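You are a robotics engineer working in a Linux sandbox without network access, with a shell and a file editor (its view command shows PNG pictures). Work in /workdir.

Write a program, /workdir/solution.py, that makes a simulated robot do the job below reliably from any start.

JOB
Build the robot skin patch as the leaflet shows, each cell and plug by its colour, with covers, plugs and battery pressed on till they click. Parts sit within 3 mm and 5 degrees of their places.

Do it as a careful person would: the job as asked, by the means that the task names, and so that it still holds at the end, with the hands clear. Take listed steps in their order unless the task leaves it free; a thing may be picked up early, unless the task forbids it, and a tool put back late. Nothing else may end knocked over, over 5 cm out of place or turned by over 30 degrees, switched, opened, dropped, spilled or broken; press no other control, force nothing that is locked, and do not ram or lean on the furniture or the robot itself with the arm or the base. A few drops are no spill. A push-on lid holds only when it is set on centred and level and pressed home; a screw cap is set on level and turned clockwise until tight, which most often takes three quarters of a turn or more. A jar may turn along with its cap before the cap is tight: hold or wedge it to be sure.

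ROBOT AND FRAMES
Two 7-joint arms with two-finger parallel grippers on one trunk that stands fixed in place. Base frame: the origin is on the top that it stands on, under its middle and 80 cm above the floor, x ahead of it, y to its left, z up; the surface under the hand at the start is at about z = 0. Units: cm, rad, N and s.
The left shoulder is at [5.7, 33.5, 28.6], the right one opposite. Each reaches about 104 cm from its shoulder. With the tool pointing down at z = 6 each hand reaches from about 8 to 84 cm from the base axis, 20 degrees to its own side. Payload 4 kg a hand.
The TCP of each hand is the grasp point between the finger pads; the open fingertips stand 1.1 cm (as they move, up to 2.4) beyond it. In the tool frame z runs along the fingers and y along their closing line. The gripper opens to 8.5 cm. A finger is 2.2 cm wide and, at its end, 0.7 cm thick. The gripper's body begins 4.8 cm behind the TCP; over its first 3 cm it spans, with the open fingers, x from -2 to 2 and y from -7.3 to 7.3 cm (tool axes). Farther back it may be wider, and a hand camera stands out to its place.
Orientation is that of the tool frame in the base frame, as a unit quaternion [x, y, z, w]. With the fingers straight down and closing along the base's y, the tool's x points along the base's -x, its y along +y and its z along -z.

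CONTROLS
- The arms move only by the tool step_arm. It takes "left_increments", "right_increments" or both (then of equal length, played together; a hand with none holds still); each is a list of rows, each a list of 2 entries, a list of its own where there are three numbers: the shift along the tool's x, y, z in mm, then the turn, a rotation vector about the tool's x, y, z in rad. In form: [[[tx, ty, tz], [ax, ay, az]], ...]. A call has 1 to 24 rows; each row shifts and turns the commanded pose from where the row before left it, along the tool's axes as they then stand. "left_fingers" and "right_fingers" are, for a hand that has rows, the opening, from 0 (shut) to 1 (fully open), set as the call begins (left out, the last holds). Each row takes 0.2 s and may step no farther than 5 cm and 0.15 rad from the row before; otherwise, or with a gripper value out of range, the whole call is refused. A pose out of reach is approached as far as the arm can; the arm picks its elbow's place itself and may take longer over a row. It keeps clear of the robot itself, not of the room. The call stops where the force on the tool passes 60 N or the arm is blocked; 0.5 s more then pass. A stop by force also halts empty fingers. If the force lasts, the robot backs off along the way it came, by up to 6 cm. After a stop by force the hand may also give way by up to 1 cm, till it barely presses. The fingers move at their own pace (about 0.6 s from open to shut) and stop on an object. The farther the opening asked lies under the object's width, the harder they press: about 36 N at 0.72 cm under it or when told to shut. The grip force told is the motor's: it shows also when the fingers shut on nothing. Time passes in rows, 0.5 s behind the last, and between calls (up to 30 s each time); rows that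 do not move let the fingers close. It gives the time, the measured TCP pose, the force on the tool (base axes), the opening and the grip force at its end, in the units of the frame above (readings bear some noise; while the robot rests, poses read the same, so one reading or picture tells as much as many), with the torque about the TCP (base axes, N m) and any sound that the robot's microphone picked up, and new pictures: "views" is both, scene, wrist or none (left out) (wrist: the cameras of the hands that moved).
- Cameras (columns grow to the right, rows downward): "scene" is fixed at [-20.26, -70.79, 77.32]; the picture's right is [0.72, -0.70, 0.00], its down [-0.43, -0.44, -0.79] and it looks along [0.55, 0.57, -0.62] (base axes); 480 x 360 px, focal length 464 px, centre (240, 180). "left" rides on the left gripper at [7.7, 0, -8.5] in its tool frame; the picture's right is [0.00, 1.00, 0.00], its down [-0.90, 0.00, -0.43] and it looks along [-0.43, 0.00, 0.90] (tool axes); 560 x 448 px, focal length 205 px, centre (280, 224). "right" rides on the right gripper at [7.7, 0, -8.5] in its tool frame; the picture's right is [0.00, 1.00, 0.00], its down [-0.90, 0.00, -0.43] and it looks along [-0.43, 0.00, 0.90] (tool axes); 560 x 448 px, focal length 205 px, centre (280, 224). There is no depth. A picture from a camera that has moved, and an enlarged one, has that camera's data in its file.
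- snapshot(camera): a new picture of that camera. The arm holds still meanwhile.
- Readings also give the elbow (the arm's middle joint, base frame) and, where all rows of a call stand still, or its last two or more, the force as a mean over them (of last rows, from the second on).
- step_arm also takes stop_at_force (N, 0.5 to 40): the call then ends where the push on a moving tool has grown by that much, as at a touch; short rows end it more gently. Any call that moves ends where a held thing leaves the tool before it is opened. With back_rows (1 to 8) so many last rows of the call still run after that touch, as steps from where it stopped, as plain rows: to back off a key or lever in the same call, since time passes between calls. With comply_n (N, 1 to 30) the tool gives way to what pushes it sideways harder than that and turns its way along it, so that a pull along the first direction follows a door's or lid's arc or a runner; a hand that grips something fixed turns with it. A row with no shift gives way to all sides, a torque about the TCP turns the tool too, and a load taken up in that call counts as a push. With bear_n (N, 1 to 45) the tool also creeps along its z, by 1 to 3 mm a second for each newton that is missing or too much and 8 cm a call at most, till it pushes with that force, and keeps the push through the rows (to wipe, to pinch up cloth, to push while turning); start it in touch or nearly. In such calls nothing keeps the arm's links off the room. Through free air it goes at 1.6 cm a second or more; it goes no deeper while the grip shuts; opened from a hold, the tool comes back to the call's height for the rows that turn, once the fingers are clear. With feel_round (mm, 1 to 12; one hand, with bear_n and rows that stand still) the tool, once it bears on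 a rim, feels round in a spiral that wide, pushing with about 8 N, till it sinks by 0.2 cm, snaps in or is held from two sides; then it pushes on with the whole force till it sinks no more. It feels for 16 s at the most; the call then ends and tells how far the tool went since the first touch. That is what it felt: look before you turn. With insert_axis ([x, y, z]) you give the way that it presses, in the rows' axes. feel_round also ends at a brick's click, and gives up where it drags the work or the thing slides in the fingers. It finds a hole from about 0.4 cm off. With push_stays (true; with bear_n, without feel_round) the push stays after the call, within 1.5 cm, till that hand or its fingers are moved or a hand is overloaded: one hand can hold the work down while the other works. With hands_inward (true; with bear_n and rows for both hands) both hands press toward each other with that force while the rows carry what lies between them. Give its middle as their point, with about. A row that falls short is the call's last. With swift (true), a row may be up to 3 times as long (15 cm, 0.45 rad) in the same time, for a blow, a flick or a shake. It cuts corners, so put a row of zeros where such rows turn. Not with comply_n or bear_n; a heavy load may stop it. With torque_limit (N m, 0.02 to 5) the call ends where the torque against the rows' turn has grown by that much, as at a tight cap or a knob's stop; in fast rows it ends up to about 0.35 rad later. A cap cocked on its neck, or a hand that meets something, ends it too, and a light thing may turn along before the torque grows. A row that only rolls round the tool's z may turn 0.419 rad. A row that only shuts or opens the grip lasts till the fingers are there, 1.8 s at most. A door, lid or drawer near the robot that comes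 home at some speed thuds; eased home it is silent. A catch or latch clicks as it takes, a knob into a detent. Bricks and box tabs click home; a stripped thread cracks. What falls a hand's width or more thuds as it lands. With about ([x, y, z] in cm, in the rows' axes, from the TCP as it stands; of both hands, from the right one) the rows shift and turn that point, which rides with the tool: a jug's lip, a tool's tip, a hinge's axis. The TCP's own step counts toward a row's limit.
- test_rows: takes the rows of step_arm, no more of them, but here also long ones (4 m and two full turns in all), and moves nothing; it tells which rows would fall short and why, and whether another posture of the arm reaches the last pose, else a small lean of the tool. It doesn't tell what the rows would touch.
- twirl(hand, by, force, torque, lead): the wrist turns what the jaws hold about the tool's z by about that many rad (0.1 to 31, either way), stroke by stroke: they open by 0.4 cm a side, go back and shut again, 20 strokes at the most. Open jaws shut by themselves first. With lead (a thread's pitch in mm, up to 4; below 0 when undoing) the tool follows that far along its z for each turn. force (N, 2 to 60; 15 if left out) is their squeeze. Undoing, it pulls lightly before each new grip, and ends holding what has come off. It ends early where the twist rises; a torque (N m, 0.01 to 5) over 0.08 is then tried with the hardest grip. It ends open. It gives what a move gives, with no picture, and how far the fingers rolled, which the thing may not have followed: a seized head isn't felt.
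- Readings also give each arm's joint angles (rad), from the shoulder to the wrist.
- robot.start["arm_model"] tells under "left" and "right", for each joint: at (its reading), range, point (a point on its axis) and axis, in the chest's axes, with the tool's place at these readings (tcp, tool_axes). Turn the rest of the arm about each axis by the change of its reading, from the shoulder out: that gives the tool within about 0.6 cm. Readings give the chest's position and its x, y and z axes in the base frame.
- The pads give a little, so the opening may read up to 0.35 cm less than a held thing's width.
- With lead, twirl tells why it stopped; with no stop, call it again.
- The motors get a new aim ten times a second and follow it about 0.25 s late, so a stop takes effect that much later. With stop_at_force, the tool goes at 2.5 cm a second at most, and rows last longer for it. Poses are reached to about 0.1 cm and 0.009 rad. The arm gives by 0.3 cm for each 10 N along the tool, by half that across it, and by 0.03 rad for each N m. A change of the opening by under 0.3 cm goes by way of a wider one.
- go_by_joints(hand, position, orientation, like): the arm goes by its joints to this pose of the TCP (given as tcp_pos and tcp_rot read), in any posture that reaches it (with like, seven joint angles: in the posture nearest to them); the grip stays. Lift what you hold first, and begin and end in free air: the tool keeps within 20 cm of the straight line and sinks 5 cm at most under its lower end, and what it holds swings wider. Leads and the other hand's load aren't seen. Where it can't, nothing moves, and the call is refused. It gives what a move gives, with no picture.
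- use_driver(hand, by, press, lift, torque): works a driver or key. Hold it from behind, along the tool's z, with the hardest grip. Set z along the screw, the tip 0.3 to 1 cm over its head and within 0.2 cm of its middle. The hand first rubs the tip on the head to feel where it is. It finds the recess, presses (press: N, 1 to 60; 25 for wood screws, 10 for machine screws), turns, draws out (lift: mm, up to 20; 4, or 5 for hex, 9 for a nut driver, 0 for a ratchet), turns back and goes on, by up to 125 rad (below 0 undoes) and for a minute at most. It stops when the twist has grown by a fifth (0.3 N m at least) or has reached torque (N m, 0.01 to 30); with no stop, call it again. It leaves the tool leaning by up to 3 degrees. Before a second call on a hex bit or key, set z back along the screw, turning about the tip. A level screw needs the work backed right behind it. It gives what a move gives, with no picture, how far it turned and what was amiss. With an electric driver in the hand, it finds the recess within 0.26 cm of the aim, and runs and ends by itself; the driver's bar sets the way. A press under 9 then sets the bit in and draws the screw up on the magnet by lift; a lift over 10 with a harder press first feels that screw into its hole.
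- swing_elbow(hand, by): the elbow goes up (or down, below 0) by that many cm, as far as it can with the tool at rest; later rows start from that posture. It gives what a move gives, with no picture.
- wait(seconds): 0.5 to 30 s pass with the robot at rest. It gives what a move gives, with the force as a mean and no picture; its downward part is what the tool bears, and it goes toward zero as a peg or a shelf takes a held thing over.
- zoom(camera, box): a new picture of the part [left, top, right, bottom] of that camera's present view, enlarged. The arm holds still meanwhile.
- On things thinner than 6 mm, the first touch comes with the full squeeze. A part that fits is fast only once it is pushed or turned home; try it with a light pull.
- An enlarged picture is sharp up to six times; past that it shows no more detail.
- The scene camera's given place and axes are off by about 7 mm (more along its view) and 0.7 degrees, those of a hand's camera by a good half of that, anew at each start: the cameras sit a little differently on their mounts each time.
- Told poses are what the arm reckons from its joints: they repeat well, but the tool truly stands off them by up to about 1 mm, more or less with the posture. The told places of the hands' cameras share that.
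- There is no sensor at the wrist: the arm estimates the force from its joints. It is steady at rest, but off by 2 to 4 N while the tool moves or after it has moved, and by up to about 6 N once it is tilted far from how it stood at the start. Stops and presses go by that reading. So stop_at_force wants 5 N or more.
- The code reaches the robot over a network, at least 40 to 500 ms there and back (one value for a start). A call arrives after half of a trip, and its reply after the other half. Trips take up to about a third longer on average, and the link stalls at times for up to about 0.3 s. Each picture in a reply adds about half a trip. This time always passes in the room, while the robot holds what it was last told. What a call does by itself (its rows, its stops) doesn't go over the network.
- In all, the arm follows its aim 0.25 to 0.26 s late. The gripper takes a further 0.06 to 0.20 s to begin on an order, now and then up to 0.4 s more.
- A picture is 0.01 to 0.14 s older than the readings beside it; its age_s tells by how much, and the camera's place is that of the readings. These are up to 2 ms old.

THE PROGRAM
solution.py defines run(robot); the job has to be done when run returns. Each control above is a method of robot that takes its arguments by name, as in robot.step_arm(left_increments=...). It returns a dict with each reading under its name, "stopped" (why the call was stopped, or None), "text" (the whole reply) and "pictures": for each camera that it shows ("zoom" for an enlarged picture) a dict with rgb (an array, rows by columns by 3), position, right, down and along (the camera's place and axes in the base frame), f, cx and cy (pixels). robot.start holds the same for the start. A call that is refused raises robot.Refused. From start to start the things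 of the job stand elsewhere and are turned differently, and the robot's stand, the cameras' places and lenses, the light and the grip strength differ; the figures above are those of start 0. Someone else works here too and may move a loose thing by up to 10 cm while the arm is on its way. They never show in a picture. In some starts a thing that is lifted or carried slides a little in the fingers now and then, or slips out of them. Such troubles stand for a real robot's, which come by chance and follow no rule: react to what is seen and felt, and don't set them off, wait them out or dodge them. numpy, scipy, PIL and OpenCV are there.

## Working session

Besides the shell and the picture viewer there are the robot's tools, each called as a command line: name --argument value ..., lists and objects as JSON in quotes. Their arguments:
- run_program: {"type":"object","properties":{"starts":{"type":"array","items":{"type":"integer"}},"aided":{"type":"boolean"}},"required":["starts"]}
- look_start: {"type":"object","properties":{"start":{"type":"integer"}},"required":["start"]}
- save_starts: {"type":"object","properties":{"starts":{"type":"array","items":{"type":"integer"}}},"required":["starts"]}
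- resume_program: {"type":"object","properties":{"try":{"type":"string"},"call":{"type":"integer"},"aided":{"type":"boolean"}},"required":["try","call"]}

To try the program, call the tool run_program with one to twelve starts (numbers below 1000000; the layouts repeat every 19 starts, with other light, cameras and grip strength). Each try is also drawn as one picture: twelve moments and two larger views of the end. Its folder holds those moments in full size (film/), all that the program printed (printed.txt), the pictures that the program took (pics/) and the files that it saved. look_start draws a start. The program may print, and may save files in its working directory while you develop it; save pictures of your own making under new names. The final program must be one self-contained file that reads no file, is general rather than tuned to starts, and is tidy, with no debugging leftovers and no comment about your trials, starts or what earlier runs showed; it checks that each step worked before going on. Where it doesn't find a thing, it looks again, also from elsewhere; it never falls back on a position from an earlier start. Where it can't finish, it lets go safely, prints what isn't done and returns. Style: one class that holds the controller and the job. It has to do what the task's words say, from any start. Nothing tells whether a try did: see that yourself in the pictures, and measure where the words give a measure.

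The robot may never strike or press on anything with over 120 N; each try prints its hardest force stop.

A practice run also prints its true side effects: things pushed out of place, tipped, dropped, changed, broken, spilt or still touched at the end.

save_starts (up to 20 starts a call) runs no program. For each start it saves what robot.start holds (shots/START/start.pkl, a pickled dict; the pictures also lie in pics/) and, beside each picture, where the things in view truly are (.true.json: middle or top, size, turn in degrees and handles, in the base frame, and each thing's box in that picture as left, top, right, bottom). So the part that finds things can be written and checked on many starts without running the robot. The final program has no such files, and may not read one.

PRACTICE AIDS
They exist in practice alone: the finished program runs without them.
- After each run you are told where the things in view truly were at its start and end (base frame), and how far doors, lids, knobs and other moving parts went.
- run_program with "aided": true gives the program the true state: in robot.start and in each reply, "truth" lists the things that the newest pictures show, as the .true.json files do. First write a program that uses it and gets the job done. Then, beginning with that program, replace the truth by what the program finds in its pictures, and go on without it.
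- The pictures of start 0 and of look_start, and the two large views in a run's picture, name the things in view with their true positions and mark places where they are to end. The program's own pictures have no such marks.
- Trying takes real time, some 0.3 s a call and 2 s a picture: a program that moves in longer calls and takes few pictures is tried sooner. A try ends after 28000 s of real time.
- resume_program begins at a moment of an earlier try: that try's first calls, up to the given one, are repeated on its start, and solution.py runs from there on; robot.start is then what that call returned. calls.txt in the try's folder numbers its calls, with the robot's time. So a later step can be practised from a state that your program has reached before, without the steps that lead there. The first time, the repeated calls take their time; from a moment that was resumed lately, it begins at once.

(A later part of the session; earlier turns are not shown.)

```bash
cd /workdir && cat src/c_parts.py src/e_plan.py
```

```text
# ---------------------------------------------------------------- the kit (a part's origin is under its middle)

DECK, WALLS, MAT = 1.42, 2.0, 0.6
SEATS = np.vstack([[0, 0], ngon(5.6, 6)]) + [-4.0, 0]
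HUB_POCKET, BATTERY_POCKET = np.array([9.2, 2.79]), np.array([9.2, -6.78])
SOCKETS = {"red": (-3.64, 0.49), "yellow": (-0.21, 0.57), "black": (3.23, 0.7)}
CELL_COLOURS = ("green", "orange", "purple")
PLATE = rectangle(24.3, 18.3)
POCKETS = [hexagon(3.85) + seat for seat in SEATS] + [rectangle(4.9, 11.8) + HUB_POCKET, rectangle(5.3, 3.9) + BATTERY_POCKET]


@lru_cache(maxsize=None)
def rod(radius, low, high, bevel=0.0):
    rings = [(ngon(radius, 24), low), (ngon(radius, 24), high - bevel)]
    return solid(*rings, *([(ngon(radius - bevel, 24), high)] if bevel else []))


def trace(a, b, trim):
    """The two long edges of a copper trace from a to b, without its ends."""
    edges = mark(rectangle(np.linalg.norm(b - a) - 2 * trim, 0.41), 0, 0.2)
    return moved_edges(edges[np.abs(edges[:, 3]) > 0.5], pose([*(a + b) / 2, 0], [0, 0, np.arctan2(*(b - a)[::-1])]))


def side_hold(width, heading, length, low, high):
    """A pair of upright faces for the fingers, this far apart, this long and between these heights."""
    return Record(width=width, frame=pose([0, 0, (low + high) / 2], [0, 0, heading]), size=(length, high - low), pitches=np.arange(-19, 21) * np.pi / 20)


def end_hold(length):
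    """The two ends of a round part."""
    return Record(width=length, frame=pose([0, 0, length / 2], [np.pi / 2, 0, 0]), size=(0, 0.6), pitches=[0])


def make_kind(name, colour, model, holds, order, clicks=False, entry=0.5):
    """A kind of part, with the ways to hold it, the best first.
    order is the number of turns that leave it the same, and entry how far it sinks from first touch to home."""
    corners, middle = np.vstack([s.corners for s in model.solids]), holds[0].frame[:3, 3]
    return Record(name=name, colour=colour, model=model, corners=corners, holds=holds, order=order, clicks=clicks,
                  entry=entry, middle=middle, radius=np.linalg.norm(corners[:, :2], axis=1).max(), height=corners[:, 2].max(),
                  body=min(model.solids, key=lambda s: np.linalg.norm(s.middle - middle)))


def make_plug(colour, pin, radius, *top):
    solids = [solid((ngon(pin - 0.1, 24), 0), (ngon(pin, 24), 0.1), (ngon(pin, 24), 1.0)), rod(radius, 1.0, 2.72, 0.1), *top]
    holds = [side_hold(1.7, 0, 0, 1.0, 2.62), end_hold(solids[-1].corners[:, 2].max())]
    return make_kind(colour + " plug", colour, shape(solids), holds, 24, True, 1.0)


CELL_SHAPE = shape([solid((hexagon(2.81), 0), (hexagon(3.01), 0.1), (hexagon(3.01), 1.385), (hexagon(2.81), 1.485)),
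                    rod(0.76, 1.485, 1.83, 0.1)], [mark(ngon(0.145, 8) + dot, 1.485) for dot in ngon(1.153, 6)])
CELL_HOLDS = [side_hold(3.0, np.pi / 2, 1.74, 0.1, 1.39), side_hold(3.4, 0, 0, 0.1, 1.39)]
CELLS = {colour: make_kind(colour + " cell", colour, CELL_SHAPE, CELL_HOLDS, 6) for colour in CELL_COLOURS}
COVER_HOLE = ngon(0.905, 80)  # many points, since the hole's depth alone tells which way up a cover lies
COVER_SHAPE = shape([solid((hexagon(4.19), 0), (hexagon(4.19), 1.72), (hexagon(3.95), 1.845))],
                    [mark(COVER_HOLE, 1.845), underside(COVER_HOLE, 1.59), underside(hexagon(3.89), 0)],
                    shell(hexagon(3.9), hexagon(4.19), 1.72))
COVER = make_kind("cover", "white", COVER_SHAPE, [side_hold(4.16, np.pi / 2, 2.4, 0, 1.72), side_hold(4.75, 0, 0, 0, 1.72)], 6, True, 1.5)
HUB = make_kind("hub", "white", shape([solid((keyed(4.0, 10.88, 0.9), 0), (keyed(4.0, 10.88, 0.9), 1.69))],
                                      [mark(ngon(r, 30) + [0, y], 1.69) for y, mouth in SOCKETS.values() for r in (1.265, mouth)]),
                [side_hold(4.0, np.pi / 2, 9.0, 0, 1.69)], 1)
BATTERY = make_kind("battery", "teal", shape([solid((keyed(4.43, 3.02, 0.9), 0), (keyed(4.43, 3.02, 0.9), 1.86))]),
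                    [side_hold(3.0, 0, 2.6, 0, 1.86), side_hold(4.4, np.pi / 2, 1.2, 0, 1.86)], 1, True)
PLUGS = {"red": make_plug("red", 0.34, 0.87),
         "yellow": make_plug("yellow", 0.43, 0.85, solid(*[(ngon(0.61 * np.cos(a), 24), 2.8 + 0.61 * np.sin(a))
                                                           for a in np.linspace(-0.13, 1.4, 6)], dome=1)),
         "black": make_plug("black", 0.52, 0.85, rod(0.33, 2.72, 5.72))}
HOLDER = make_kind("holder", "blue", shape([rod(0.9, 0, 0.84)], [mark(ngon(0.53, 24), 0.84)]), [side_hold(1.8, 0, 0, 0, 0.84)], 24)
KINDS = [HUB, COVER, BATTERY, *CELLS.values(), PLUGS["black"], PLUGS["red"], PLUGS["yellow"], HOLDER]
CARRIER = shape([], [mark(ngon(0.81, 20) + spot, 0) for spot in [*SEATS, HUB_POCKET, BATTERY_POCKET]]
                + [mark(ngon(0.178, 6) + seat + dot, 0) for seat in SEATS for dot in ngon(1.148, 6)]
                + [trace(a, b, 2.15) for k, a in enumerate(SEATS) for b in SEATS[:k] if np.linalg.norm(a - b) < 6]
                + [trace(SEATS[1] + [2.2, 0], np.array([6.4, 0]), 0), trace(HUB_POCKET - [0, 1], HUB_POCKET - [0, 5], 0)])


def leaflet_steps(seat_colours):
    """The leaflet's steps in order, each a list of slots: a kind of part and its pose on the carrier."""
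    steps = [[(CELLS[colour], [*seat, 0]) for seat, colour in zip(SEATS, seat_colours)],
             [(COVER, [*seat, 0]) for seat in SEATS],
             [(HUB, [*HUB_POCKET, 0])],
             [(PLUGS[colour], [*(HUB_POCKET + [0, y]), 0.69]) for colour, (y, _) in SOCKETS.items()],
             [(BATTERY, [*BATTERY_POCKET, 0])]]
    return [[Record(kind=kind, pose=pose(xyz), filled=False, tries=0) for kind, xyz in step] for step in steps]


def rests(kind, level):
    """The turns in which a part may rest upright (level 1), on its side (0) or upside down (-1)."""
    if level == 0:
        return [spin(k * np.pi / 6) @ lean(np.pi / 2) @ spin(side * np.pi / 2) for k in range(12) for side in range(4 if kind.order == 1 else 1)]
    count = {1: 12, 6: 3, 24: 1}[kind.order]
    return [spin(2 * np.pi * k / count / kind.order) @ lean(np.arccos(level)) for k in range(count)]


def level_of(T):
    return round(T[2, 2] / 1.41)


def set_on(kind, turn, spot):
    """The pose of a part so turned that rests on the spot."""
    return shifted(turn, spot - np.r_[apply(turn, kind.middle)[:2], apply(turn, kind.corners)[:, 2].min()])


def middle_of(part):
    return apply(part.pose, part.kind.middle)


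# ---------------------------------------------------------------- the arms

SIDES = {"left": 1, "right": -1}
SHOULDERS = {hand: np.array([6.0, 33.0 * side, 28.58]) for hand, side in SIDES.items()}
UPPER_ARM, FOREARM, WRIST = 42.08, 31.43, 30.95
FULL_OPENING, PICK_PLAY, PLACE_PLAY = 8.5, 0.9, 0.5


def fingertip(width):
    """How far the fingertips stand beyond the TCP at this opening."""
    return np.sqrt(5.75 ** 2 - (width / 2 - 0.565) ** 2) - 3.3


def hand_boxes(width):
    """The x, y and z ranges of the boxes that enclose the fingers, and of those for the rest of the hand."""
    h, t = width / 2, fingertip(width)
    finger = [((-1.1, 1.1), (h, h + 0.65), (t - 3.75, t)), ((-0.75, 0.75), (h + 0.65, h + 1.25), (t - 3.75, t - 0.7)),
              ((-1.45, 1.45), (h, h + 1.9), (t - 5.8, t - 3.75))]
    link = [((-1.45, 1.45), (h + 1.9, h + 3.3), (t - 5.8, t - 4.3)), ((-2, 2), (1, 6.3 + width / 8), (-9.3, t - 5.8))]
    body = [((-3.75, 3.75), (-3.75, 3.75), (-26, -9.8)), ((-4.8, 4.8), (-4.8, 4.8), (-36, -26)), ((-5.5, -3), (-1.6, 1.6), (-12.2, -8.2)),
            ((3.7, 10), (-1.4, 1.4), (-12.6, -8.2)), ((3, 8.1), (-4.6, 4.6), (-17.3, -13.2))]
    both = lambda boxes: boxes + [(x, (-y[1], -y[0]), z) for x, y, z in boxes]
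    return both(finger), both(link) + body


def box_points(boxes, spacing):
    """Points on the faces of the boxes."""
    points = []
    for box in boxes:
        grid = np.stack(np.meshgrid(*[np.linspace(a, b, int((b - a) / spacing) + 2) for a, b in box]), -1).reshape(-1, 3)
        points.append(grid[np.isclose(grid[:, :, None], np.array(box)).any((1, 2))])
    return np.vstack(points)


@lru_cache(maxsize=None)
def hand_points(width):
    fingers, rest = hand_boxes(width)
    return box_points(fingers, 0.4), box_points(rest, 1.3)


@lru_cache(maxsize=None)
def hand_solids(width):
    """The parts of the hand that its own camera sees."""
    fingers, rest = hand_boxes(width)
    outline = lambda x, y: np.array([[x[0], y[0]], [x[1], y[0]], [x[1], y[1]], [x[0], y[1]]])
    return [solid((outline(x, y), z[0]), (outline(x, y), z[1]), spacing=9) for x, y, z in fingers + rest[:4]]


def posture(hand, T):
    """The joint angles, with the elbow straight over the reach, that put the tool at T (which may be a stack of poses)."""
    wrist = T[..., :3, 3] - WRIST * T[..., :3, 2] - SHOULDERS[hand]
    reach = np.linalg.norm(wrist, axis=-1)
    elbow = np.arccos(np.clip((reach ** 2 - UPPER_ARM ** 2 - FOREARM ** 2) / (2 * UPPER_ARM * FOREARM), -1, 1))
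    azimuth = np.arctan2(wrist[..., 1], wrist[..., 0])
    shoulder = np.arccos(wrist[..., 2] / reach) - np.arctan2(FOREARM * np.sin(elbow), UPPER_ARM + FOREARM * np.cos(elbow))
    forearm = Rotation.from_euler("ZY", np.c_[np.ravel(azimuth), np.ravel(shoulder + elbow)]).as_matrix()
    R = forearm.reshape(T.shape[:-2] + (3, 3)).swapaxes(-1, -2) @ T[..., :3, :3] * [-1, -1, 1]
    sign = np.where(R[..., 0, 2] < 0, -1, 1)
    yaw, bend = np.arctan2(sign * R[..., 1, 2], sign * R[..., 0, 2]), sign * np.arccos(np.clip(R[..., 2, 2], -1, 1))
    roll = np.arctan2(sign * R[..., 2, 1], -sign * R[..., 2, 0])
    side = SIDES[hand]
    return np.stack([-side * azimuth, shoulder, 0 * elbow, elbow, side * yaw, bend, side * roll], -1)


def strain(hand, T):
    """How awkward the tool pose is for the arm: 0 at ease, infinite out of reach."""
    azimuth, _, _, elbow, yaw, bend, roll = np.moveaxis(posture(hand, T), -1, 0)
    twist = np.maximum(np.abs(yaw + roll), np.abs(roll))
    tilt = np.arccos(np.clip(-T[..., 2, 2], -1, 1))
    cost = (np.clip((elbow - 2.3) / 0.2, 0, None) ** 2 + np.clip(1.3 - elbow, 0, None) + (twist / 2.7) ** 4
            + np.clip(1 - bend / 0.3, 0, 1) + np.clip(np.abs(bend) - 1.5, 0, None) + 0.8 * tilt ** 2)
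    wrist = T[..., :3, 3] - WRIST * T[..., :3, 2]
    room = np.minimum(np.linalg.norm(wrist[..., :2] - SHOULDERS[hand][:2] * [1, -1], axis=-1) - 19, np.linalg.norm(wrist[..., :2], axis=-1) - 14)
    cost += np.clip(1 - room / 4, 0, None)
    reached = (room > 0) & (elbow < 2.49) & (elbow > 0.5) & (np.abs(bend) < 1.92) & (twist < 2.8) & (tilt < 1.25) & (np.abs(azimuth) < 2.3)
    return np.where(reached, cost, np.inf)


def stance(hand, xyz, slant, twist):
    """The tool at xyz, its wrist slanted out from over it, turned by twist from having the camera on the far side."""
    back = np.r_[slant, np.sqrt(1 - np.dot(slant, slant))]
    wrist = xyz + WRIST * back - SHOULDERS[hand]
    return pose(xyz) @ swing(UP, back) @ tool_down((0, 0, 0), np.arctan2(wrist[1], wrist[0]) + twist)


def parked(hand):
    return stance(hand, np.array([26.0, 54.0 * SIDES[hand], 26.0]), np.zeros(2), 0)


def route(hand, A, B):
    """Poses from A to B that keep the wrist within its turning range and far enough from the shoulder."""
    ends = []
    for T in (A, B):
        rest = inv(stance(hand, T[:3, 3], -T[:2, 2], 0)) @ T
        ends.append(np.r_[T[:3, 3], -T[:2, 2], -np.arctan2(rest[1, 0], rest[0, 0])])
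    change = ends[1] - ends[0]
    count = int(np.ceil(max(np.linalg.norm(change[:3]) / 3.2, np.linalg.norm(change[3:]) / 0.11, 1)))
    poses = []
    for k in range(1, count):
        state = ends[0] + change * k / count
        xyz, slant = state[:3], state[3:5]
        wrist = xyz + WRIST * np.r_[slant, np.sqrt(1 - slant @ slant)] - SHOULDERS[hand]
        lacking = np.sqrt(max(26.0 ** 2 - wrist[2] ** 2, 0)) - np.linalg.norm(wrist[:2])
        poses.append(stance(hand, xyz + max(lacking, 0) * unit(wrist * [1, 1, 0]), slant, state[5]))
    return [A] + poses + [B]


# ---------------------------------------------------------------- room and grasps

MAP_CORNER, MAP_SIZE, MAP_CELL = np.array([-15.0, -90.0]), np.array([900, 1800]), 0.1
MARGINS = ((0.1, 0.08), (0.3, 0.14), (0.6, 0.2), (1.2, 0.25))
POSTS = [ngon(4.5, 24) + [6, 33], ngon(4.5, 24) + [6, -33], ngon(5.0, 24), rectangle(6, 20)]


def make_relief(slabs, parts, far, posts=True):
    """A height map of (outline, height) slabs and parts, also grown by each margin; beyond x = far lies unknown clutter."""
    slabs = list(slabs) + [(outline, 50.0) for outline in POSTS if posts]
    for part in parts:
        slabs += [(corners[:, :2], corners[:, 2].max()) for corners in (apply(part.pose, s.corners) for s in part.kind.model.solids)]
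    heights = np.zeros(MAP_SIZE, np.float32)
    for outline, height in sorted(slabs, key=lambda slab: slab[1]):
        cells = np.round(((outline - MAP_CORNER) / MAP_CELL)[:, ::-1] * 16).astype(np.int32)
        cv2.fillConvexPoly(heights, cv2.convexHull(cells), float(height), shift=4)
    disc = lambda radius: cv2.getStructuringElement(cv2.MORPH_ELLIPSE, (2 * round(radius / MAP_CELL) + 1,) * 2)
    return Record(heights=heights, far=far, grown=np.stack([cv2.dilate(heights, disc(wide)) + high for wide, high in MARGINS], -1))


def map_cells(points):
    cells = np.clip(np.round((points[..., :2] - MAP_CORNER) / MAP_CELL).astype(int), 0, MAP_SIZE - 1)
    return cells[..., 0], cells[..., 1]


def headroom(relief, points):
    """The least height of the points over the map, for each of the margins."""
    return (points[:, 2:] - relief.grown[map_cells(points)]).min(0)


def overhang(relief, points):
    """How far the points reach into the clutter behind the work, which leans away from it."""
    return max((points[:, 0] - 0.55 * points[:, 2]).max() - relief.far, 0)


def crowding(relief, T, width):
    """How near the hand at T comes to anything: 0 well clear, infinite in touch."""
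    fingers, rest = hand_points(round(width, 1))
    cost = (np.inf, 2.0, 0.5, 0.1, 0.0)[(headroom(relief, apply(T, fingers)) > 0).sum()]
    if cost < np.inf:
        rest = apply(T, rest)
        cost += (np.inf, np.inf, np.inf, 0.5, 0.0)[(headroom(relief, rest) > 0).sum()] + (overhang(relief, rest) / 2) ** 2
    return cost


def way_out(T):
    """The most upward direction along which a part can slide between the pads of the tool at T."""
    return unit(UP - T[2, 1] * T[:3, 1])


def grip_table(kind):
    """Ways to hold a part, as tool poses in its frame by grip and by turn of the part, with each grip's width and weakness."""
    rows = []
    for rank, hold in enumerate(kind.holds):
        (length, height), tip = hold.size, fingertip(hold.width)
        xs, zs = np.meshgrid(np.linspace(-length / 2, length / 2, 1 + int(length / 0.1)), np.linspace(-height / 2, height / 2, 18))
        face = np.c_[xs.ravel(), 0 * xs.ravel(), zs.ravel()]
        scale = height * (length / 1.8 if length else 1) / len(face)
        alongs = (0, -1.5, 1.5, -3, 3) if length > 8 else (0,)
        flips = (0,) if kind.order > 1 and hold.frame[2, 2] > 0.5 else (0, np.pi)
        for pitch, depth, side, along in product(hold.pitches, np.arange(-0.6, 0.75, 0.1), (0, -0.35, 0.35, -0.7, 0.7), alongs):
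            G = tool_down([along, 0, 0], 0, pitch) @ pose([side, 0, depth - tip])
            x, _, z = apply(inv(G), face).T
            weights = np.clip(np.minimum(1.1 - np.abs(x), tip - z) / 0.4, 0, 1)
            if weights.sum() * scale > 0.22:
                off_middle = abs(np.average(face[:, 0], weights=weights)) / max(length / 4, 1) + 0.3 * abs(side)
                weakness = 0.5 / min(weights.sum() * scale, 1.1) + off_middle + 0.05 * depth + 3 * rank
                rows += [(hold.frame @ spin(flip) @ G, hold.width, weakness) for flip in flips]
    grips, widths, weakness = map(np.array, zip(*rows))
    turns = np.array([spin(2 * np.pi * k / kind.order) for k in range(kind.order)])
    return Record(grips=turns @ grips[:, None], widths=widths, weakness=weakness)


def wariness(tools, hand, failed):
    """What speaks against picking with these tool poses: failed picks that closed along the same line, the more so if quite the same."""
    in_line, same = np.zeros((2, *tools.shape[:-2]))
    for other, T in failed:
        if other:
            near = np.linalg.norm((tools - T)[..., :3, :] @ [0, 0, fingertip(0), 1], axis=-1) < 2
            alike = (tools[..., :3, :3] * T[:3, :3]).sum(-2)
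            in_line += near * (np.abs(alike[..., 1]) > 0.8)
            same += near * (alike.sum(-1) > 2.85) * (other == hand)
    return 1.5 * (in_line ** 2 + same)


def plan_move(kind, table, start, goals, dues, relief, ready, failed):
    """The easiest way for a hand, if possible the ready one, to take a part at start and hold it at one of the goals; or None.
    Each goal costs its due besides."""
    def effort(hand, T, rows):
        tools, width = T @ table.grips[rows], table.widths[rows, None]
        lowest = tools[..., 2, 3] + fingertip(width) * tools[..., 2, 2] - 1.1 * np.abs(tools[..., 2, 0]) - width / 2 * np.abs(tools[..., 2, 1])
        usable = (lowest > apply(T, kind.corners)[:, 2].min() + 0.1) & (tools[..., 2, 2] < -0.3)
        costs = np.full(usable.shape, np.inf)
        costs[usable] = strain(hand, tools[usable]) if usable.any() else 0
        return costs

    def cheapest(costs, tool_at, width, limit):
        choice = None
        for index in np.argsort(costs):
            if costs[index] >= limit:
                break
            cost = costs[index] + crowding(relief, tool_at(index), width)
            if cost < limit:
                limit, choice = cost, index
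        return choice, limit

    best, least = None, 16.0
    for hand in sorted(SIDES, key=lambda hand: hand != ready):
        picking = effort(hand, start, slice(None)) + 1.5 * (hand != ready) + wariness(start @ table.grips, hand, failed)
        rows = np.flatnonzero(picking.min(1) < least)
        placing = np.hstack([effort(hand, goal, rows) + due for goal, due in zip(goals, dues)])
        bounds = table.weakness[rows] + picking[rows].min(1) + placing.min(1)
        for k in np.argsort(bounds):
            if bounds[k] >= least:
                break
            grips, width, weakness = table.grips[rows[k]], table.widths[rows[k]], table.weakness[rows[k]]
            pick_at, place_at = lambda i: start @ grips[i], lambda i: goals[i // kind.order] @ grips[i % kind.order]
            first, spent = cheapest(weakness + picking[rows[k]], pick_at, width + PICK_PLAY, least - placing[k].min())
            if first is None:
                continue
            second, spent = cheapest(spent + placing[k], place_at, width + PLACE_PLAY, least)
            if second is not None:
                least = spent
                best = Record(hand=hand, pick=pick_at(first), place=place_at(second), goal=goals[second // kind.order], width=width, cost=spent)
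    return best


def plan_touch(point, relief, ready):
    """A hand, if possible the ready one, and its pose, if possible upright, that has the shut fingertips' lowest edge at the point."""
    options = []
    for hand, slant, twist in product(SIDES, [np.zeros(2), *ngon(0.4, 8), *ngon(0.65, 8)], np.arange(-8, 9) * 0.25):
        T = stance(hand, point, slant, twist)
        T = T @ pose(-np.r_[np.clip(-5 * T[2, :2], [-1.1, -0.65], [1.1, 0.65]), fingertip(0)])
        cost = 2 * (hand != ready) + 9 * np.hypot(*slant) + strain(hand, T) + min(crowding(relief, shifted(T, -0.6 * UP), 0), 8)
        options.append((cost, hand, T))
    return min(options, key=lambda option: option[0])[1:]


def aligned(load, goal, near):
    """The tool pose closest to near that has the held part at goal, or at a turn of it that looks the same."""
    kind, T = load.kind, inv(goal) @ near @ load.pose
    T = swing(T[:3, 2], UP) @ T
    angle, step = np.arctan2(T[1, 0], T[0, 0]), 2 * np.pi / kind.order
    return goal @ spin(angle if kind.order > 6 else step * round(angle / step)) @ inv(load.pose)


def best_aligned(hand, load, goal, near, relief):
    """As aligned, but another of the turns where the arm or the fingers have no room; None if none has."""
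    kind, first = load.kind, aligned(load, goal, near)
    options = [goal @ spin(2 * np.pi * k / kind.order) @ inv(goal) @ first for k in range(kind.order)]
    costs = [strain(hand, T) + crowding(relief, shifted(T, 0.35 * UP), load.width + 0.2) + 3 * (k > 0) for k, T in enumerate(options)]
    return options[np.argmin(costs)] if min(costs) < 20 else None


def viewpoints(hand, point, distance, relief):
    """Two tool poses, side by side, from which the hand's camera sees the point."""
    outward = unit((point - SHOULDERS[hand])[:2])
    pairs = [[stance(hand, point, slant * outward, twist) @ pose([-ahead, side, -distance]) for side in (-0.4 * distance, 0.4 * distance)]
             for ahead, slant, twist in product((2, 6), (0, 0.3, 0.55), (0, 0.8, -0.8, 1.6, -1.6))]
    return min(pairs, key=lambda pair: sum(strain(hand, T) + 3 * crowding(relief, T, FULL_OPENING) for T in pair))


def free_spots(kind, relief, around):
    """Up to three spots on the mats near the given place with room for the part and, where it can be had, for the fingers."""
    reach, spots = np.linalg.norm(kind.corners - kind.middle, axis=1).max(), []
    tight, wide = (np.vstack([ngon(r, 30) for r in np.arange(0, radius, 0.4)]) for radius in (reach + 0.8, reach + 3))
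    rise = lambda spot, disc: relief.heights[map_cells(spot + disc)] - MAT
    grid = [spot for spot in map(np.array, product(np.arange(18, 42, 1.5), np.arange(-57, 58, 1.5))) if np.abs(rise(spot, tight)).max() < 0.01]
    for spot in sorted(grid, key=lambda spot: np.linalg.norm(spot - around) + 25 * (rise(spot, wide).max() > 0.01)):
        if len(spots) < 3 and all(np.linalg.norm(spot - other[:2]) > 7 for other in spots):
            spots.append(np.r_[spot, MAT])
    return spots
```

```bash
cd /workdir && cat src/a_geom.py src/b_view.py src/z_dev.py src/chaos.py
```

```text
from functools import lru_cache
from itertools import permutations, product, repeat
from types import SimpleNamespace as Record

import cv2
import numpy as np
from scipy.ndimage import binary_fill_holes, gaussian_filter1d
from scipy.optimize import least_squares
from scipy.spatial.transform import Rotation

UP = np.array([0.0, 0.0, 1.0])


# ---------------------------------------------------------------- poses (4 x 4, cm)

def pose(xyz=(0, 0, 0), turn=(0, 0, 0)):
    """A pose from a place and a rotation vector."""
    T = np.eye(4)
    T[:3, :3] = cv2.Rodrigues(np.array(turn, float))[0]
    T[:3, 3] = xyz
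    return T


def spin(angle):
    return pose(turn=(0, 0, angle))


def lean(angle):
    return pose(turn=(0, angle, 0))


def shifted(T, by):
    return pose(by) @ T


def inv(T):
    out = np.eye(4)
    out[:3, :3] = T[:3, :3].T
    out[:3, 3] = -T[:3, :3].T @ T[:3, 3]
    return out


def apply(T, points):
    return np.asarray(points, float) @ T[:3, :3].T + T[:3, 3]


def turn_of(T):
    return Rotation.from_matrix(T[:3, :3]).as_rotvec()


def gap(A, B):
    """Distance and angle between two poses."""
    return np.linalg.norm(A[:3, 3] - B[:3, 3]), np.linalg.norm(turn_of(inv(A) @ B))


def between(A, B, share):
    T = A @ pose(turn=share * turn_of(inv(A) @ B))
    T[:3, 3] += share * (B[:3, 3] - A[:3, 3])
    return T


def swing(a, b):
    """The shortest turn from the direction a to the direction b."""
    axis = np.cross(a, b)
    return pose(turn=unit(axis) * np.arctan2(np.linalg.norm(axis), np.dot(a, b)))


def unit(v):
    v = np.asarray(v, float)
    return v / np.maximum(np.linalg.norm(v, axis=-1, keepdims=True), 1e-9)


def tool_down(xyz, heading, tilt=0.0):
    """The tool pointing down with its camera toward heading; a positive tilt lowers the camera."""
    return pose(xyz) @ spin(heading) @ lean(tilt) @ pose(turn=(np.pi, 0, 0))


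# ---------------------------------------------------------------- shapes

def ngon(radius, n=40, phase=0.0):
    a = phase + 2 * np.pi * np.arange(n) / n
    return radius * np.c_[np.cos(a), np.sin(a)]


def hexagon(across):
    """A hexagon with flats that face along x."""
    return ngon(across / np.sqrt(3), 6, np.pi / 6)


def keyed(width, length, cut):
    """A rectangle with its (+x, +y) corner cut off."""
    x, y = width / 2, length / 2
    return np.array([[-x, -y], [x, -y], [x, y - cut], [x - cut, y], [-x, y]])


def rectangle(width, length):
    return np.array([[-1, -1], [1, -1], [1, 1], [-1, 1]]) * [width / 2, length / 2]


def at_height(outline, z):
    return np.c_[outline, np.full(len(outline), z)]


def edge_samples(starts, ends, side1, side2, smooth, spacing):
    """Rows of point, direction, the two faces' normals and whether the edge shows only as an outline."""
    rows = []
    for a, b, n1, n2 in zip(starts, ends, side1, side2):
        count = max(1, int(np.linalg.norm(b - a) / spacing))
        points = a + ((np.arange(count) + 0.5) / count)[:, None] * (b - a)
        rows.append(np.c_[points, np.tile(np.r_[unit(b - a), n1, n2, smooth], (count, 1))])
    return np.vstack(rows)


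def mark(outline, z, spacing=0.15):
    """The edge of a flat mark on an upward face."""
    ring = at_height(outline, z)
    ups = np.tile(UP, (len(ring), 1))
    return edge_samples(ring, np.roll(ring, -1, 0), ups, ups, 0, spacing)


def underside(outline, z):
    """The edge of a flat mark on a downward face."""
    return moved_edges(mark(outline, -z), lean(np.pi))


def solid(*rings, spacing=0.15, dome=None):
    """A convex solid from (outline, height) rings, bottom first; rings from index dome on are rounded."""
    rings = [at_height(outline, z) for outline, z in rings]
    n = len(rings[0])
    bands = [unit(np.cross(np.roll(a, -1, 0) - a, b - a)) for a, b in zip(rings, rings[1:])]
    faces = [np.tile(-UP, (n, 1))] + bands + [np.tile(UP, (n, 1))]
    edges = [edge_samples(ring, np.roll(ring, -1, 0), faces[k], faces[k + 1], dome is not None and k >= dome, spacing)
             for k, ring in enumerate(rings)]
    edges += [edge_samples(a, b, band, np.roll(band, 1, 0), n > 8, spacing)
              for a, b, band in zip(rings, rings[1:], bands) if np.linalg.norm(b[0] - a[0]) > spacing]
    normals = np.vstack([-UP] + bands + [UP])
    anchors = np.vstack([rings[0][0]] + rings[:-1] + [rings[-1][0]])
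    corners = np.vstack(rings)
    middle = (corners.min(0) + corners.max(0)) / 2
    return Record(edges=np.vstack(edges), normals=normals, offsets=(normals * anchors).sum(1), corners=corners,
                  middle=middle, radius=np.linalg.norm(corners - middle, axis=1).max())


def shell(inner, outer, height):
    """The walls between two outlines."""
    quads = np.stack([inner, outer, np.roll(outer, -1, 0), np.roll(inner, -1, 0)], 1)
    return [solid((quad, 0), (quad, height), spacing=9) for quad in quads]


def shape(solids, marks=(), walls=None):
    """A model of solids and marks. In a hollow one, the walls and not the solids hide its own edges."""
    return Record(solids=solids, walls=walls or solids, edges=np.vstack([s.edges for s in solids] + list(marks)))


def moved_edges(edges, T):
    out = edges.copy()
    out[:, :12] = (edges[:, :12].reshape(-1, 4, 3) @ T[:3, :3].T).reshape(-1, 12)
    out[:, :3] += T[:3, 3]
    return out


def moved_shape(model, T):
    solids = []
    for s in model.solids:
        normals = s.normals @ T[:3, :3].T
        solids.append(Record(normals=normals, offsets=s.offsets + normals @ T[:3, 3], middle=apply(T, s.middle), radius=s.radius))
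    return Record(solids=solids, edges=moved_edges(model.edges, T))


def hidden(points, eye, blockers, margin):
    """Which points have one of the blockers, (pose, solids) pairs grown by margin, between them and the eye."""
    out, ways = np.zeros(len(points), bool), unit(eye - points)
    for T, solids in blockers:
        for s in solids:
            offset = T[:3, :3] @ s.middle + T[:3, 3] - eye
            near = np.flatnonzero((ways @ offset) ** 2 > offset @ offset - (s.radius + 2 * abs(margin)) ** 2)
            if len(near):
                normals = T[:3, :3] @ s.normals.T
                depth, rate = s.offsets + margin - (points[near] - T[:3, 3]) @ normals, (eye - points[near]) @ normals
                t = depth / np.where(np.abs(rate) < 1e-9, 1e-9, rate)
                out[near] |= np.where(rate < 0, t, 0).max(1, initial=0) < np.where(rate >= 0, t, 1).min(1, initial=1)
    return out


# ---------------------------------------------------------------- pictures

HUES = {"red": (-18, 11, 0.4), "orange": (12, 34, 0.4), "yellow": (37, 65, 0.36), "green": (105, 168, 0.28),
        "teal": (176, 199, 0.45), "blue": (202, 235, 0.25), "purple": (243, 290, 0.28)}


def camera_pose(picture):
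    return pose(picture["position"], Rotation.from_matrix(np.c_[picture["right"], picture["down"], picture["along"]]).as_rotvec())


def white_of(rgb):
    """The colour of the bright table top in this picture."""
    pixels = rgb[::4, ::4].reshape(-1, 3).astype(np.float32)
    dimmest = pixels.min(1)
    low, high = np.percentile(dimmest, [75, 92])
    return np.median(pixels[(dimmest >= low) & (dimmest <= high)], 0)


def make_view(picture, T, hand, white):
    """A picture with its camera's pose, the hand that stands in the way as (pose, solids) pairs, and masks of the colours in it."""
    tones = picture["rgb"].astype(np.float32)
    slope = np.linalg.norm(gaussian_filter1d(cv2.blur(tones, (1, 3))[::8], 1.0, axis=1, order=1), axis=2)
    grain = 3.5 * np.percentile(slope / np.sqrt(tones[::8].mean(2) + 20), 40) + 0.02
    hue, purity, value = cv2.split(cv2.cvtColor(cv2.blur(tones, (3, 3)) / white, cv2.COLOR_RGB2HSV))
    masks = {name: ((hue - low) % 360 < high - low) & (purity > least) & (purity * value > 0.07) for name, (low, high, least) in HUES.items()}
    masks.update(black=(value < 0.45) & (purity * value < 0.085), white=(value > 0.4) & (purity < 0.2))
    return Record(tones=tones, grain=grain, masks=masks, paleness=value * (1 - purity), pose=T, back=inv(T), eye=T[:3, 3],
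                  f=picture["f"], centre=np.array([picture["cx"], picture["cy"]]), hand=hand, cut_out=False)


def cut_out(view, colours):
    """The view with nothing in it but the outlines of these colours."""
    mask = binary_fill_holes(np.any([view.masks[colour] for colour in colours], 0))
    return Record(**{**vars(view), "tones": np.float32(100) * np.dstack([mask] * 3), "grain": 1.0, "cut_out": True})


def project(view, points):
    q = apply(view.back, points)
    return view.centre + view.f * q[..., :2] / np.maximum(q[..., 2:], 1e-3)


def on_level(view, pixels, z):
    """Where the rays through these pixels meet the height z."""
    pixels = np.asarray(pixels, float)
    rays = np.concatenate([(pixels - view.centre) / view.f, np.ones(pixels.shape[:-1] + (1,))], -1) @ view.pose[:3, :3].T
    return view.eye + rays * (z - view.eye[2]) / np.minimum(rays[..., 2:], -1e-3)


def sample(image, pixels):
    grid = (pixels - 0.5).astype(np.float32)
    return cv2.remap(image, grid[..., 0], grid[..., 1], cv2.INTER_LINEAR, borderMode=cv2.BORDER_REPLICATE)


def inside(view, pixels, border=3):
    return ((pixels > border) & (pixels < np.array(view.tones.shape[1::-1]) - border)).all(-1)


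def scan_edges(view, model, T, reach, blockers):
    """Looks across each visible edge of the model for the picture's edges, up to reach cm away."""
    edges = moved_edges(model.edges, T)
    sight = unit(view.eye - edges[:, :3])
    facing1, facing2 = (edges[:, 6:9] * sight).sum(1) > 0, (edges[:, 9:12] * sight).sum(1) > 0
    shown = np.where((edges[:, 12] > 0) | view.cut_out, facing1 != facing2, facing1 | facing2)
    shown &= inside(view, project(view, edges[:, :3])) & (np.abs((edges[:, 3:6] * sight).sum(1)) < 0.97)
    index = np.flatnonzero(shown)
    P = edges[index, :3]
    behind = P - 8 * view.cut_out * sight[index]
    index = index[~(hidden(behind, view.eye, [(T, model.walls)], -0.01) | hidden(P, view.eye, view.hand + blockers, 0.08))]
    if len(index) < 8:
        return None
    P, along = edges[index, :3], edges[index, 3:6]
    pixels = project(view, P)
    along = unit(project(view, P + 0.01 * along) - pixels)
    across = along[:, ::-1] * [1, -1]
    scale = view.f / np.median(apply(view.back, P)[:, 2])
    half = int(reach * scale) + 4
    steps = np.arange(-half, half + 1.0)
    lines = pixels[:, None] + steps[None, :, None] * across[:, None]
    stride = max(1.0, 0.03 * scale)
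    profile = sum(sample(view.tones, lines + k * stride * along[:, None]) for k in (-1, 0, 1)) / 3
    slope = np.linalg.norm(gaussian_filter1d(profile, 1.0, axis=1, order=1), axis=2)
    before, here, after = slope[:, :-2], slope[:, 1:-1], slope[:, 2:]
    contrast = here / np.sqrt(profile[:, 1:-1].mean(2) + 20)
    peaks = np.where((here > before) & (here >= after), contrast, 0)
    offsets = steps[1:-1] + 0.5 * (before - after) / np.minimum(before - 2 * here + after, -1e-9)
    best = np.argsort(-peaks, axis=1)[:, :6]
    strength = np.take_along_axis(peaks, best, 1)
    floor = view.grain
    weights = strength ** 2 / (strength ** 2 + floor ** 2) * (0.5 + 0.5 * strength / (strength + 5 * floor))
    places = (pixels * across).sum(1)[:, None] + np.take_along_axis(np.clip(offsets, -half, half), best, 1)
    return Record(view=view, index=index, points=model.edges[index, :3], across=across, places=places,
                  weights=weights, scale=scale)


def misses(scan, T):
    """How far, in cm, each found edge lies from the model's edge at pose T."""
    return (scan.places - (project(scan.view, apply(T, scan.points)) * scan.across).sum(1)[:, None]) / scan.scale


def support(scans, T):
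    """The share of the model's visible edges that the pictures confirm."""
    return np.mean([(s.weights * np.exp(-0.5 * (misses(s, T) / (0.01 + 0.6 / s.scale)) ** 2)).max(1).mean() for s in scans])


def settle(scans, T, widths, prior, stiffness):
    """Moves the pose onto the found edges, matching them within ever smaller widths."""
    for width in widths:
        H = np.zeros((6, 6))
        g = np.zeros(6)
        for s in scans:
            sigma = max(width, 0.006 + 0.45 / s.scale)
            miss = misses(s, T)
            share = s.weights * np.exp(-0.5 * (miss / sigma) ** 2)
            share /= share.sum(1, keepdims=True) + 0.15
            P = apply(T, s.points)
            q = apply(s.view.back, P)
            slope = np.c_[s.across, -(s.across * q[:, :2]).sum(1) / q[:, 2]] * (s.view.f / s.scale / q[:, 2:])
            slope = slope @ s.view.back[:3, :3]
            J = np.c_[slope, np.cross(P - T[:3, 3], slope)] / (3 * sigma)
            H += J.T @ (J * share.sum(1)[:, None])
            g += J.T @ (share * miss).sum(1) / (3 * sigma)
        off = np.r_[prior[:3, 3] - T[:3, 3], cv2.Rodrigues(prior[:3, :3] @ T[:3, :3].T)[0].ravel()]
        step = np.linalg.solve(H + stiffness, g + stiffness @ off)
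        T = pose(T[:3, 3] + step[:3], step[3:]) @ pose(-T[:3, 3]) @ T
    return T


def leeway(shift, turn, axes=np.eye(4)):
    """How firmly a fit keeps to its prior: the spreads of place and turn along the given axes."""
    R = np.kron(np.eye(2), axes[:3, :3])
    return R @ np.diag(1 / np.r_[np.ones(3) * shift, np.ones(3) * turn] ** 2) @ R.T


def fit(views, model, T, reach, stiffness, blockers=(), prior=None):
    """The model's pose near T that best fits the pictures' edges, and how well it does."""
    prior = T if prior is None else prior
    for span in (reach, reach / 2.5, reach / 6):
        scans = [s for s in (scan_edges(v, model, T, 1.5 * span + 0.05, list(blockers)) for v in views) if s]
        if not scans:
            return T, 0.0
        T = settle(scans, T, np.geomspace(span / 2, span / 10, 6), prior, stiffness)
    T = settle(scans, T, [0] * 4, prior, stiffness)
    return T, support(scans, T)


def evidence(views, model, T, blockers=()):
    """How much the pictures speak for the model at T: unlike a fit's score, it grows with the number of edges confirmed."""
    scans = [s for s in (scan_edges(v, model, T, 0.15, list(blockers)) for v in views) if s]
    return sum((support([s], T) - 0.25) * len(s.index) for s in scans)


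# ======== development logging
import pickle, time, traceback
_f=open('log.txt','w'); _B=SkinPatchBuilder; _ctx=['']; _pics=[]; _T0=time.time()
def _r(x,n=2): return np.round(np.asarray(x,float),n).tolist()
def _p(T): return f"{_r(T[:3,3])} tilt {np.degrees(np.arccos(np.clip(abs(T[2,2]),0,1))):.1f} yaw {np.degrees(np.arctan2(T[1,0],T[0,0])):.1f}"
def _say(*a): print(*a,file=_f); _f.flush()
_n=[0]
def _wrap(name,fn):
    o=getattr(_B,name)
    def w(s,*a,**k): return fn(o,s,*a,**k)
    setattr(_B,name,w)
def _call(o,s,control,**a):
    if time.time()-_T0>4500: raise RuntimeError('dev time cap')
    r=o(s,control,**a); _n[0]+=1
    heard=[l for l in r['text'].splitlines() if l.startswith('heard')]
    if control=='zoom':
        _pics.append(dict(n=_n[0],ctx=_ctx[-1],hand=s.hand,pic=r['pictures']['zoom'],width=s.width(),tool=s.tool(),mount=s.mounts[s.hand],white=s.whites.get(s.hand)))
        _say(f"    c{_n[0]} zoom #{len(_pics)-1} {'R' if 'left_tcp_pos' in r else ''} {'HEARD '+str(heard) if heard else ''}"); return r
    h=s.hand
    ex={k.replace('stop_at_force','sf').replace(h+'_',''):round(v,2) for k,v in a.items() if k in('bear_n','stop_at_force','feel_round',h+'_fingers')}
    why=(r['stopped'] or '').replace('the force on the tool changed by as much as was asked','touch').split(';')[0][:110]
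    _say(f"    c{_n[0]} {h[0]} t{r['t']} {'J' if control!='step_arm' else len(a[h+'_increments'])} {r[h+'_tcp_pos']} F{r[h+'_contact_force']} w{r[h+'_grip_width']} {ex or ''} {('stop ' if 'touch' in why else 'STOP ')+why if why else ''} {heard or ''}")
    return r
_wrap('call',_call)
def _gen(name,show,pre=None):
    def fn(o,s,*a,**k):
        _ctx.append(name)
        if pre: _say(pre(s,*a))
        r=o(s,*a,**k); _ctx.pop()
        t=show(s,r,*a)
        if t: _say(t)
        return r
    _wrap(name,fn)
_fit=fit
def fit(views,model,T,*a,**k):
    r=_fit(views,model,T,*a,**k)
    if _ctx[-1] in('pick','measure_grip','measure_slot','looks_seated','find_carrier'):
        fs=_pics[-1].setdefault('fits',[])
        if len(fs)<3 or _ctx[-1]!='measure_grip' or r[1]>max(f[1] for f in fs):
            _say(f"  fit {_ctx[-1]} s{r[1]:.2f} d{_r(r[0][:3,3]-T[:3,3])} r{_r(np.degrees(turn_of(r[0]@inv(T))),1)}")
        fs.append((r[0],r[1],next((k.name for k in KINDS if k.model is model),'assembly')))
    return r
_gen('fill',lambda s,r,slot:f"END {slot.kind.name} {slot.filled} try {slot.tries} cpu {time.process_time():.0f} real {time.time()-_T0:.0f}",lambda s,slot:f"== {slot.kind.name} {_r(slot.pose[:2,3],1)} c{_n[0]}")
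def _take(o,s,views,focus=None):
    old=list(s.loose); _ctx.append('take_in'); o(s,views,focus); _ctx.pop()
    new=[p for p in s.loose if not any(p is q for q in old)]
    _pics[-1]['found']=[(p.kind.name,p.pose,p.score) for p in new]
    _pics[-1]['state']=dict(n=len(views),focus=focus,carrier=s.carrier(),mats=s.mats,slots=[(q.kind.name,q.pose,q.filled) for q in s.slots()],loose=[(p.kind.name,p.pose,p.score) for p in s.loose],old=[(p.kind.name,p.pose,p.score) for p in old])
    _say('  seen '+'; '.join(f"{p.kind.name} {_r(middle_of(p),1)} t{np.degrees(np.arccos(p.pose[2,2])):.0f} s{p.score:.2f}" for p in new))
_wrap('take_in',_take)
_gen('find_carrier',lambda s,r,h:f"CARRIER {h} {r} {_p(s.carriers[h]) if r else ''} mount {_r(s.mounts[h][:3,3])}")
_gen('next_move',lambda s,r,part,goal:('  plan ' if r and r.goal is goal else '  DETOUR ')+(f"{r.hand} {r.cost:.1f} w{r.width} pick {_p(r.pick)} place {_p(r.place)} level {level_of(part.pose)}>{level_of(r.goal)}" if r else 'NONE'))
_gen('pick',lambda s,r,*a:None if r else '  PICK FAILED')
_gen('measure_grip',lambda s,r,*a:None); _gen('measure_slot',lambda s,r,*a:'  NO CARRIER' if r is None else None)
_gen('looks_seated',lambda s,r,*a:None if r else '  NOT SEATED')
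_gen('seat',lambda s,r,home:f"  seat {'ok' if r else 'FAILED'} togo {_r(s.tool()[:3,3]-home[:3,3])} clicks {s.clicks}")
_gen('travel',lambda s,r,g:None if r else f'  TRAVEL FAILED {_p(g)} {_r(s.now[s.hand+"_joint angles"],1)}')
_gen('carry',lambda s,r,*a:'  CARRY NONE' if r is None else None)
_gen('press_home',lambda s,r,*a:f'  PRESS_HOME {r}'); _gen('set_down',lambda s,r,*a:'  SET_DOWN'); _gen('give_up',lambda s,r,slot:f'  GAVE UP {slot.kind.name}')
_gen('adopt',lambda s,r,*a:'  ADOPT PRESS' if r else None); _gen('nudge',lambda s,r,*a:'  NUDGED'); _gen('look_around',lambda s,r,p:f'  LOOKED AROUND {_r(p,1)}'); _gen('survey',lambda s,r,*a:f'SURVEYED {a}')
_run=run
def run(robot):
    try: _run(robot)
    except Exception as e: print('CRASH',repr(e)[:150]); _say('CRASH',traceback.format_exc())
    for p in _pics: p['pic']={**p['pic'],'rgb':cv2.imencode('.png',p['pic']['rgb'])[1]}
    pickle.dump(_pics,open('pics.pkl','wb'))

_rng=[None]; _P=0.16
def _chaos(o,s,poses,stride=4.0,**k):
    if _rng[0] is None: _rng[0]=np.random.default_rng(int(s.robot.start['pictures']['scene']['rgb'].sum()))
    rng=_rng[0]
    if not(s.load and stride==4.0 and not k and len(poses)>6 and _ctx[-1]=='travel' and s.holds() and 'set_down' not in _ctx and rng.random()<_P*(1.8 if s.load.kind.order!=6 else 1)): return o(s,poses,stride,**k)
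    n=int(rng.integers(2,len(poses)))
    if not o(s,poses[:n]): return False
    tilt=0 if rng.random()<.55 or s.load.kind is HUB else rng.uniform(.4,1.1)*rng.choice([-1,1]); A=s.aim
    if tilt:
        pts=np.vstack([*hand_points(round(s.width(),1)),apply(s.load.pose,s.load.kind.corners)]); relief=s.relief(posts=False)
        if not np.isfinite(strain(s.hand,A@lean(tilt))): tilt=-tilt
        if not np.isfinite(strain(s.hand,A@lean(tilt))): tilt=0
        Ts=[A@lean(tilt*j/8) for j in range(1,9)]
        o(s,[shifted(T,UP*max(0,1.2-headroom(relief,apply(T,pts))[-1])) for T in Ts])
    T=s.tool()@s.load.pose; _say(f"  CHAOS {s.load.kind.name} at {_r(apply(T,s.load.kind.middle),1)} tilt {np.degrees(np.arccos(T[2,2])):.0f} oncarrier {_r(apply(inv(s.carrier()),T[:3,3])[:2],1)}")
    s.set_fingers(s.load.width+1.5); o(s,[shifted(s.aim,3*UP),shifted(A,3*UP)]); s.set_fingers(0)
    return False
_wrap('follow',_chaos)
```

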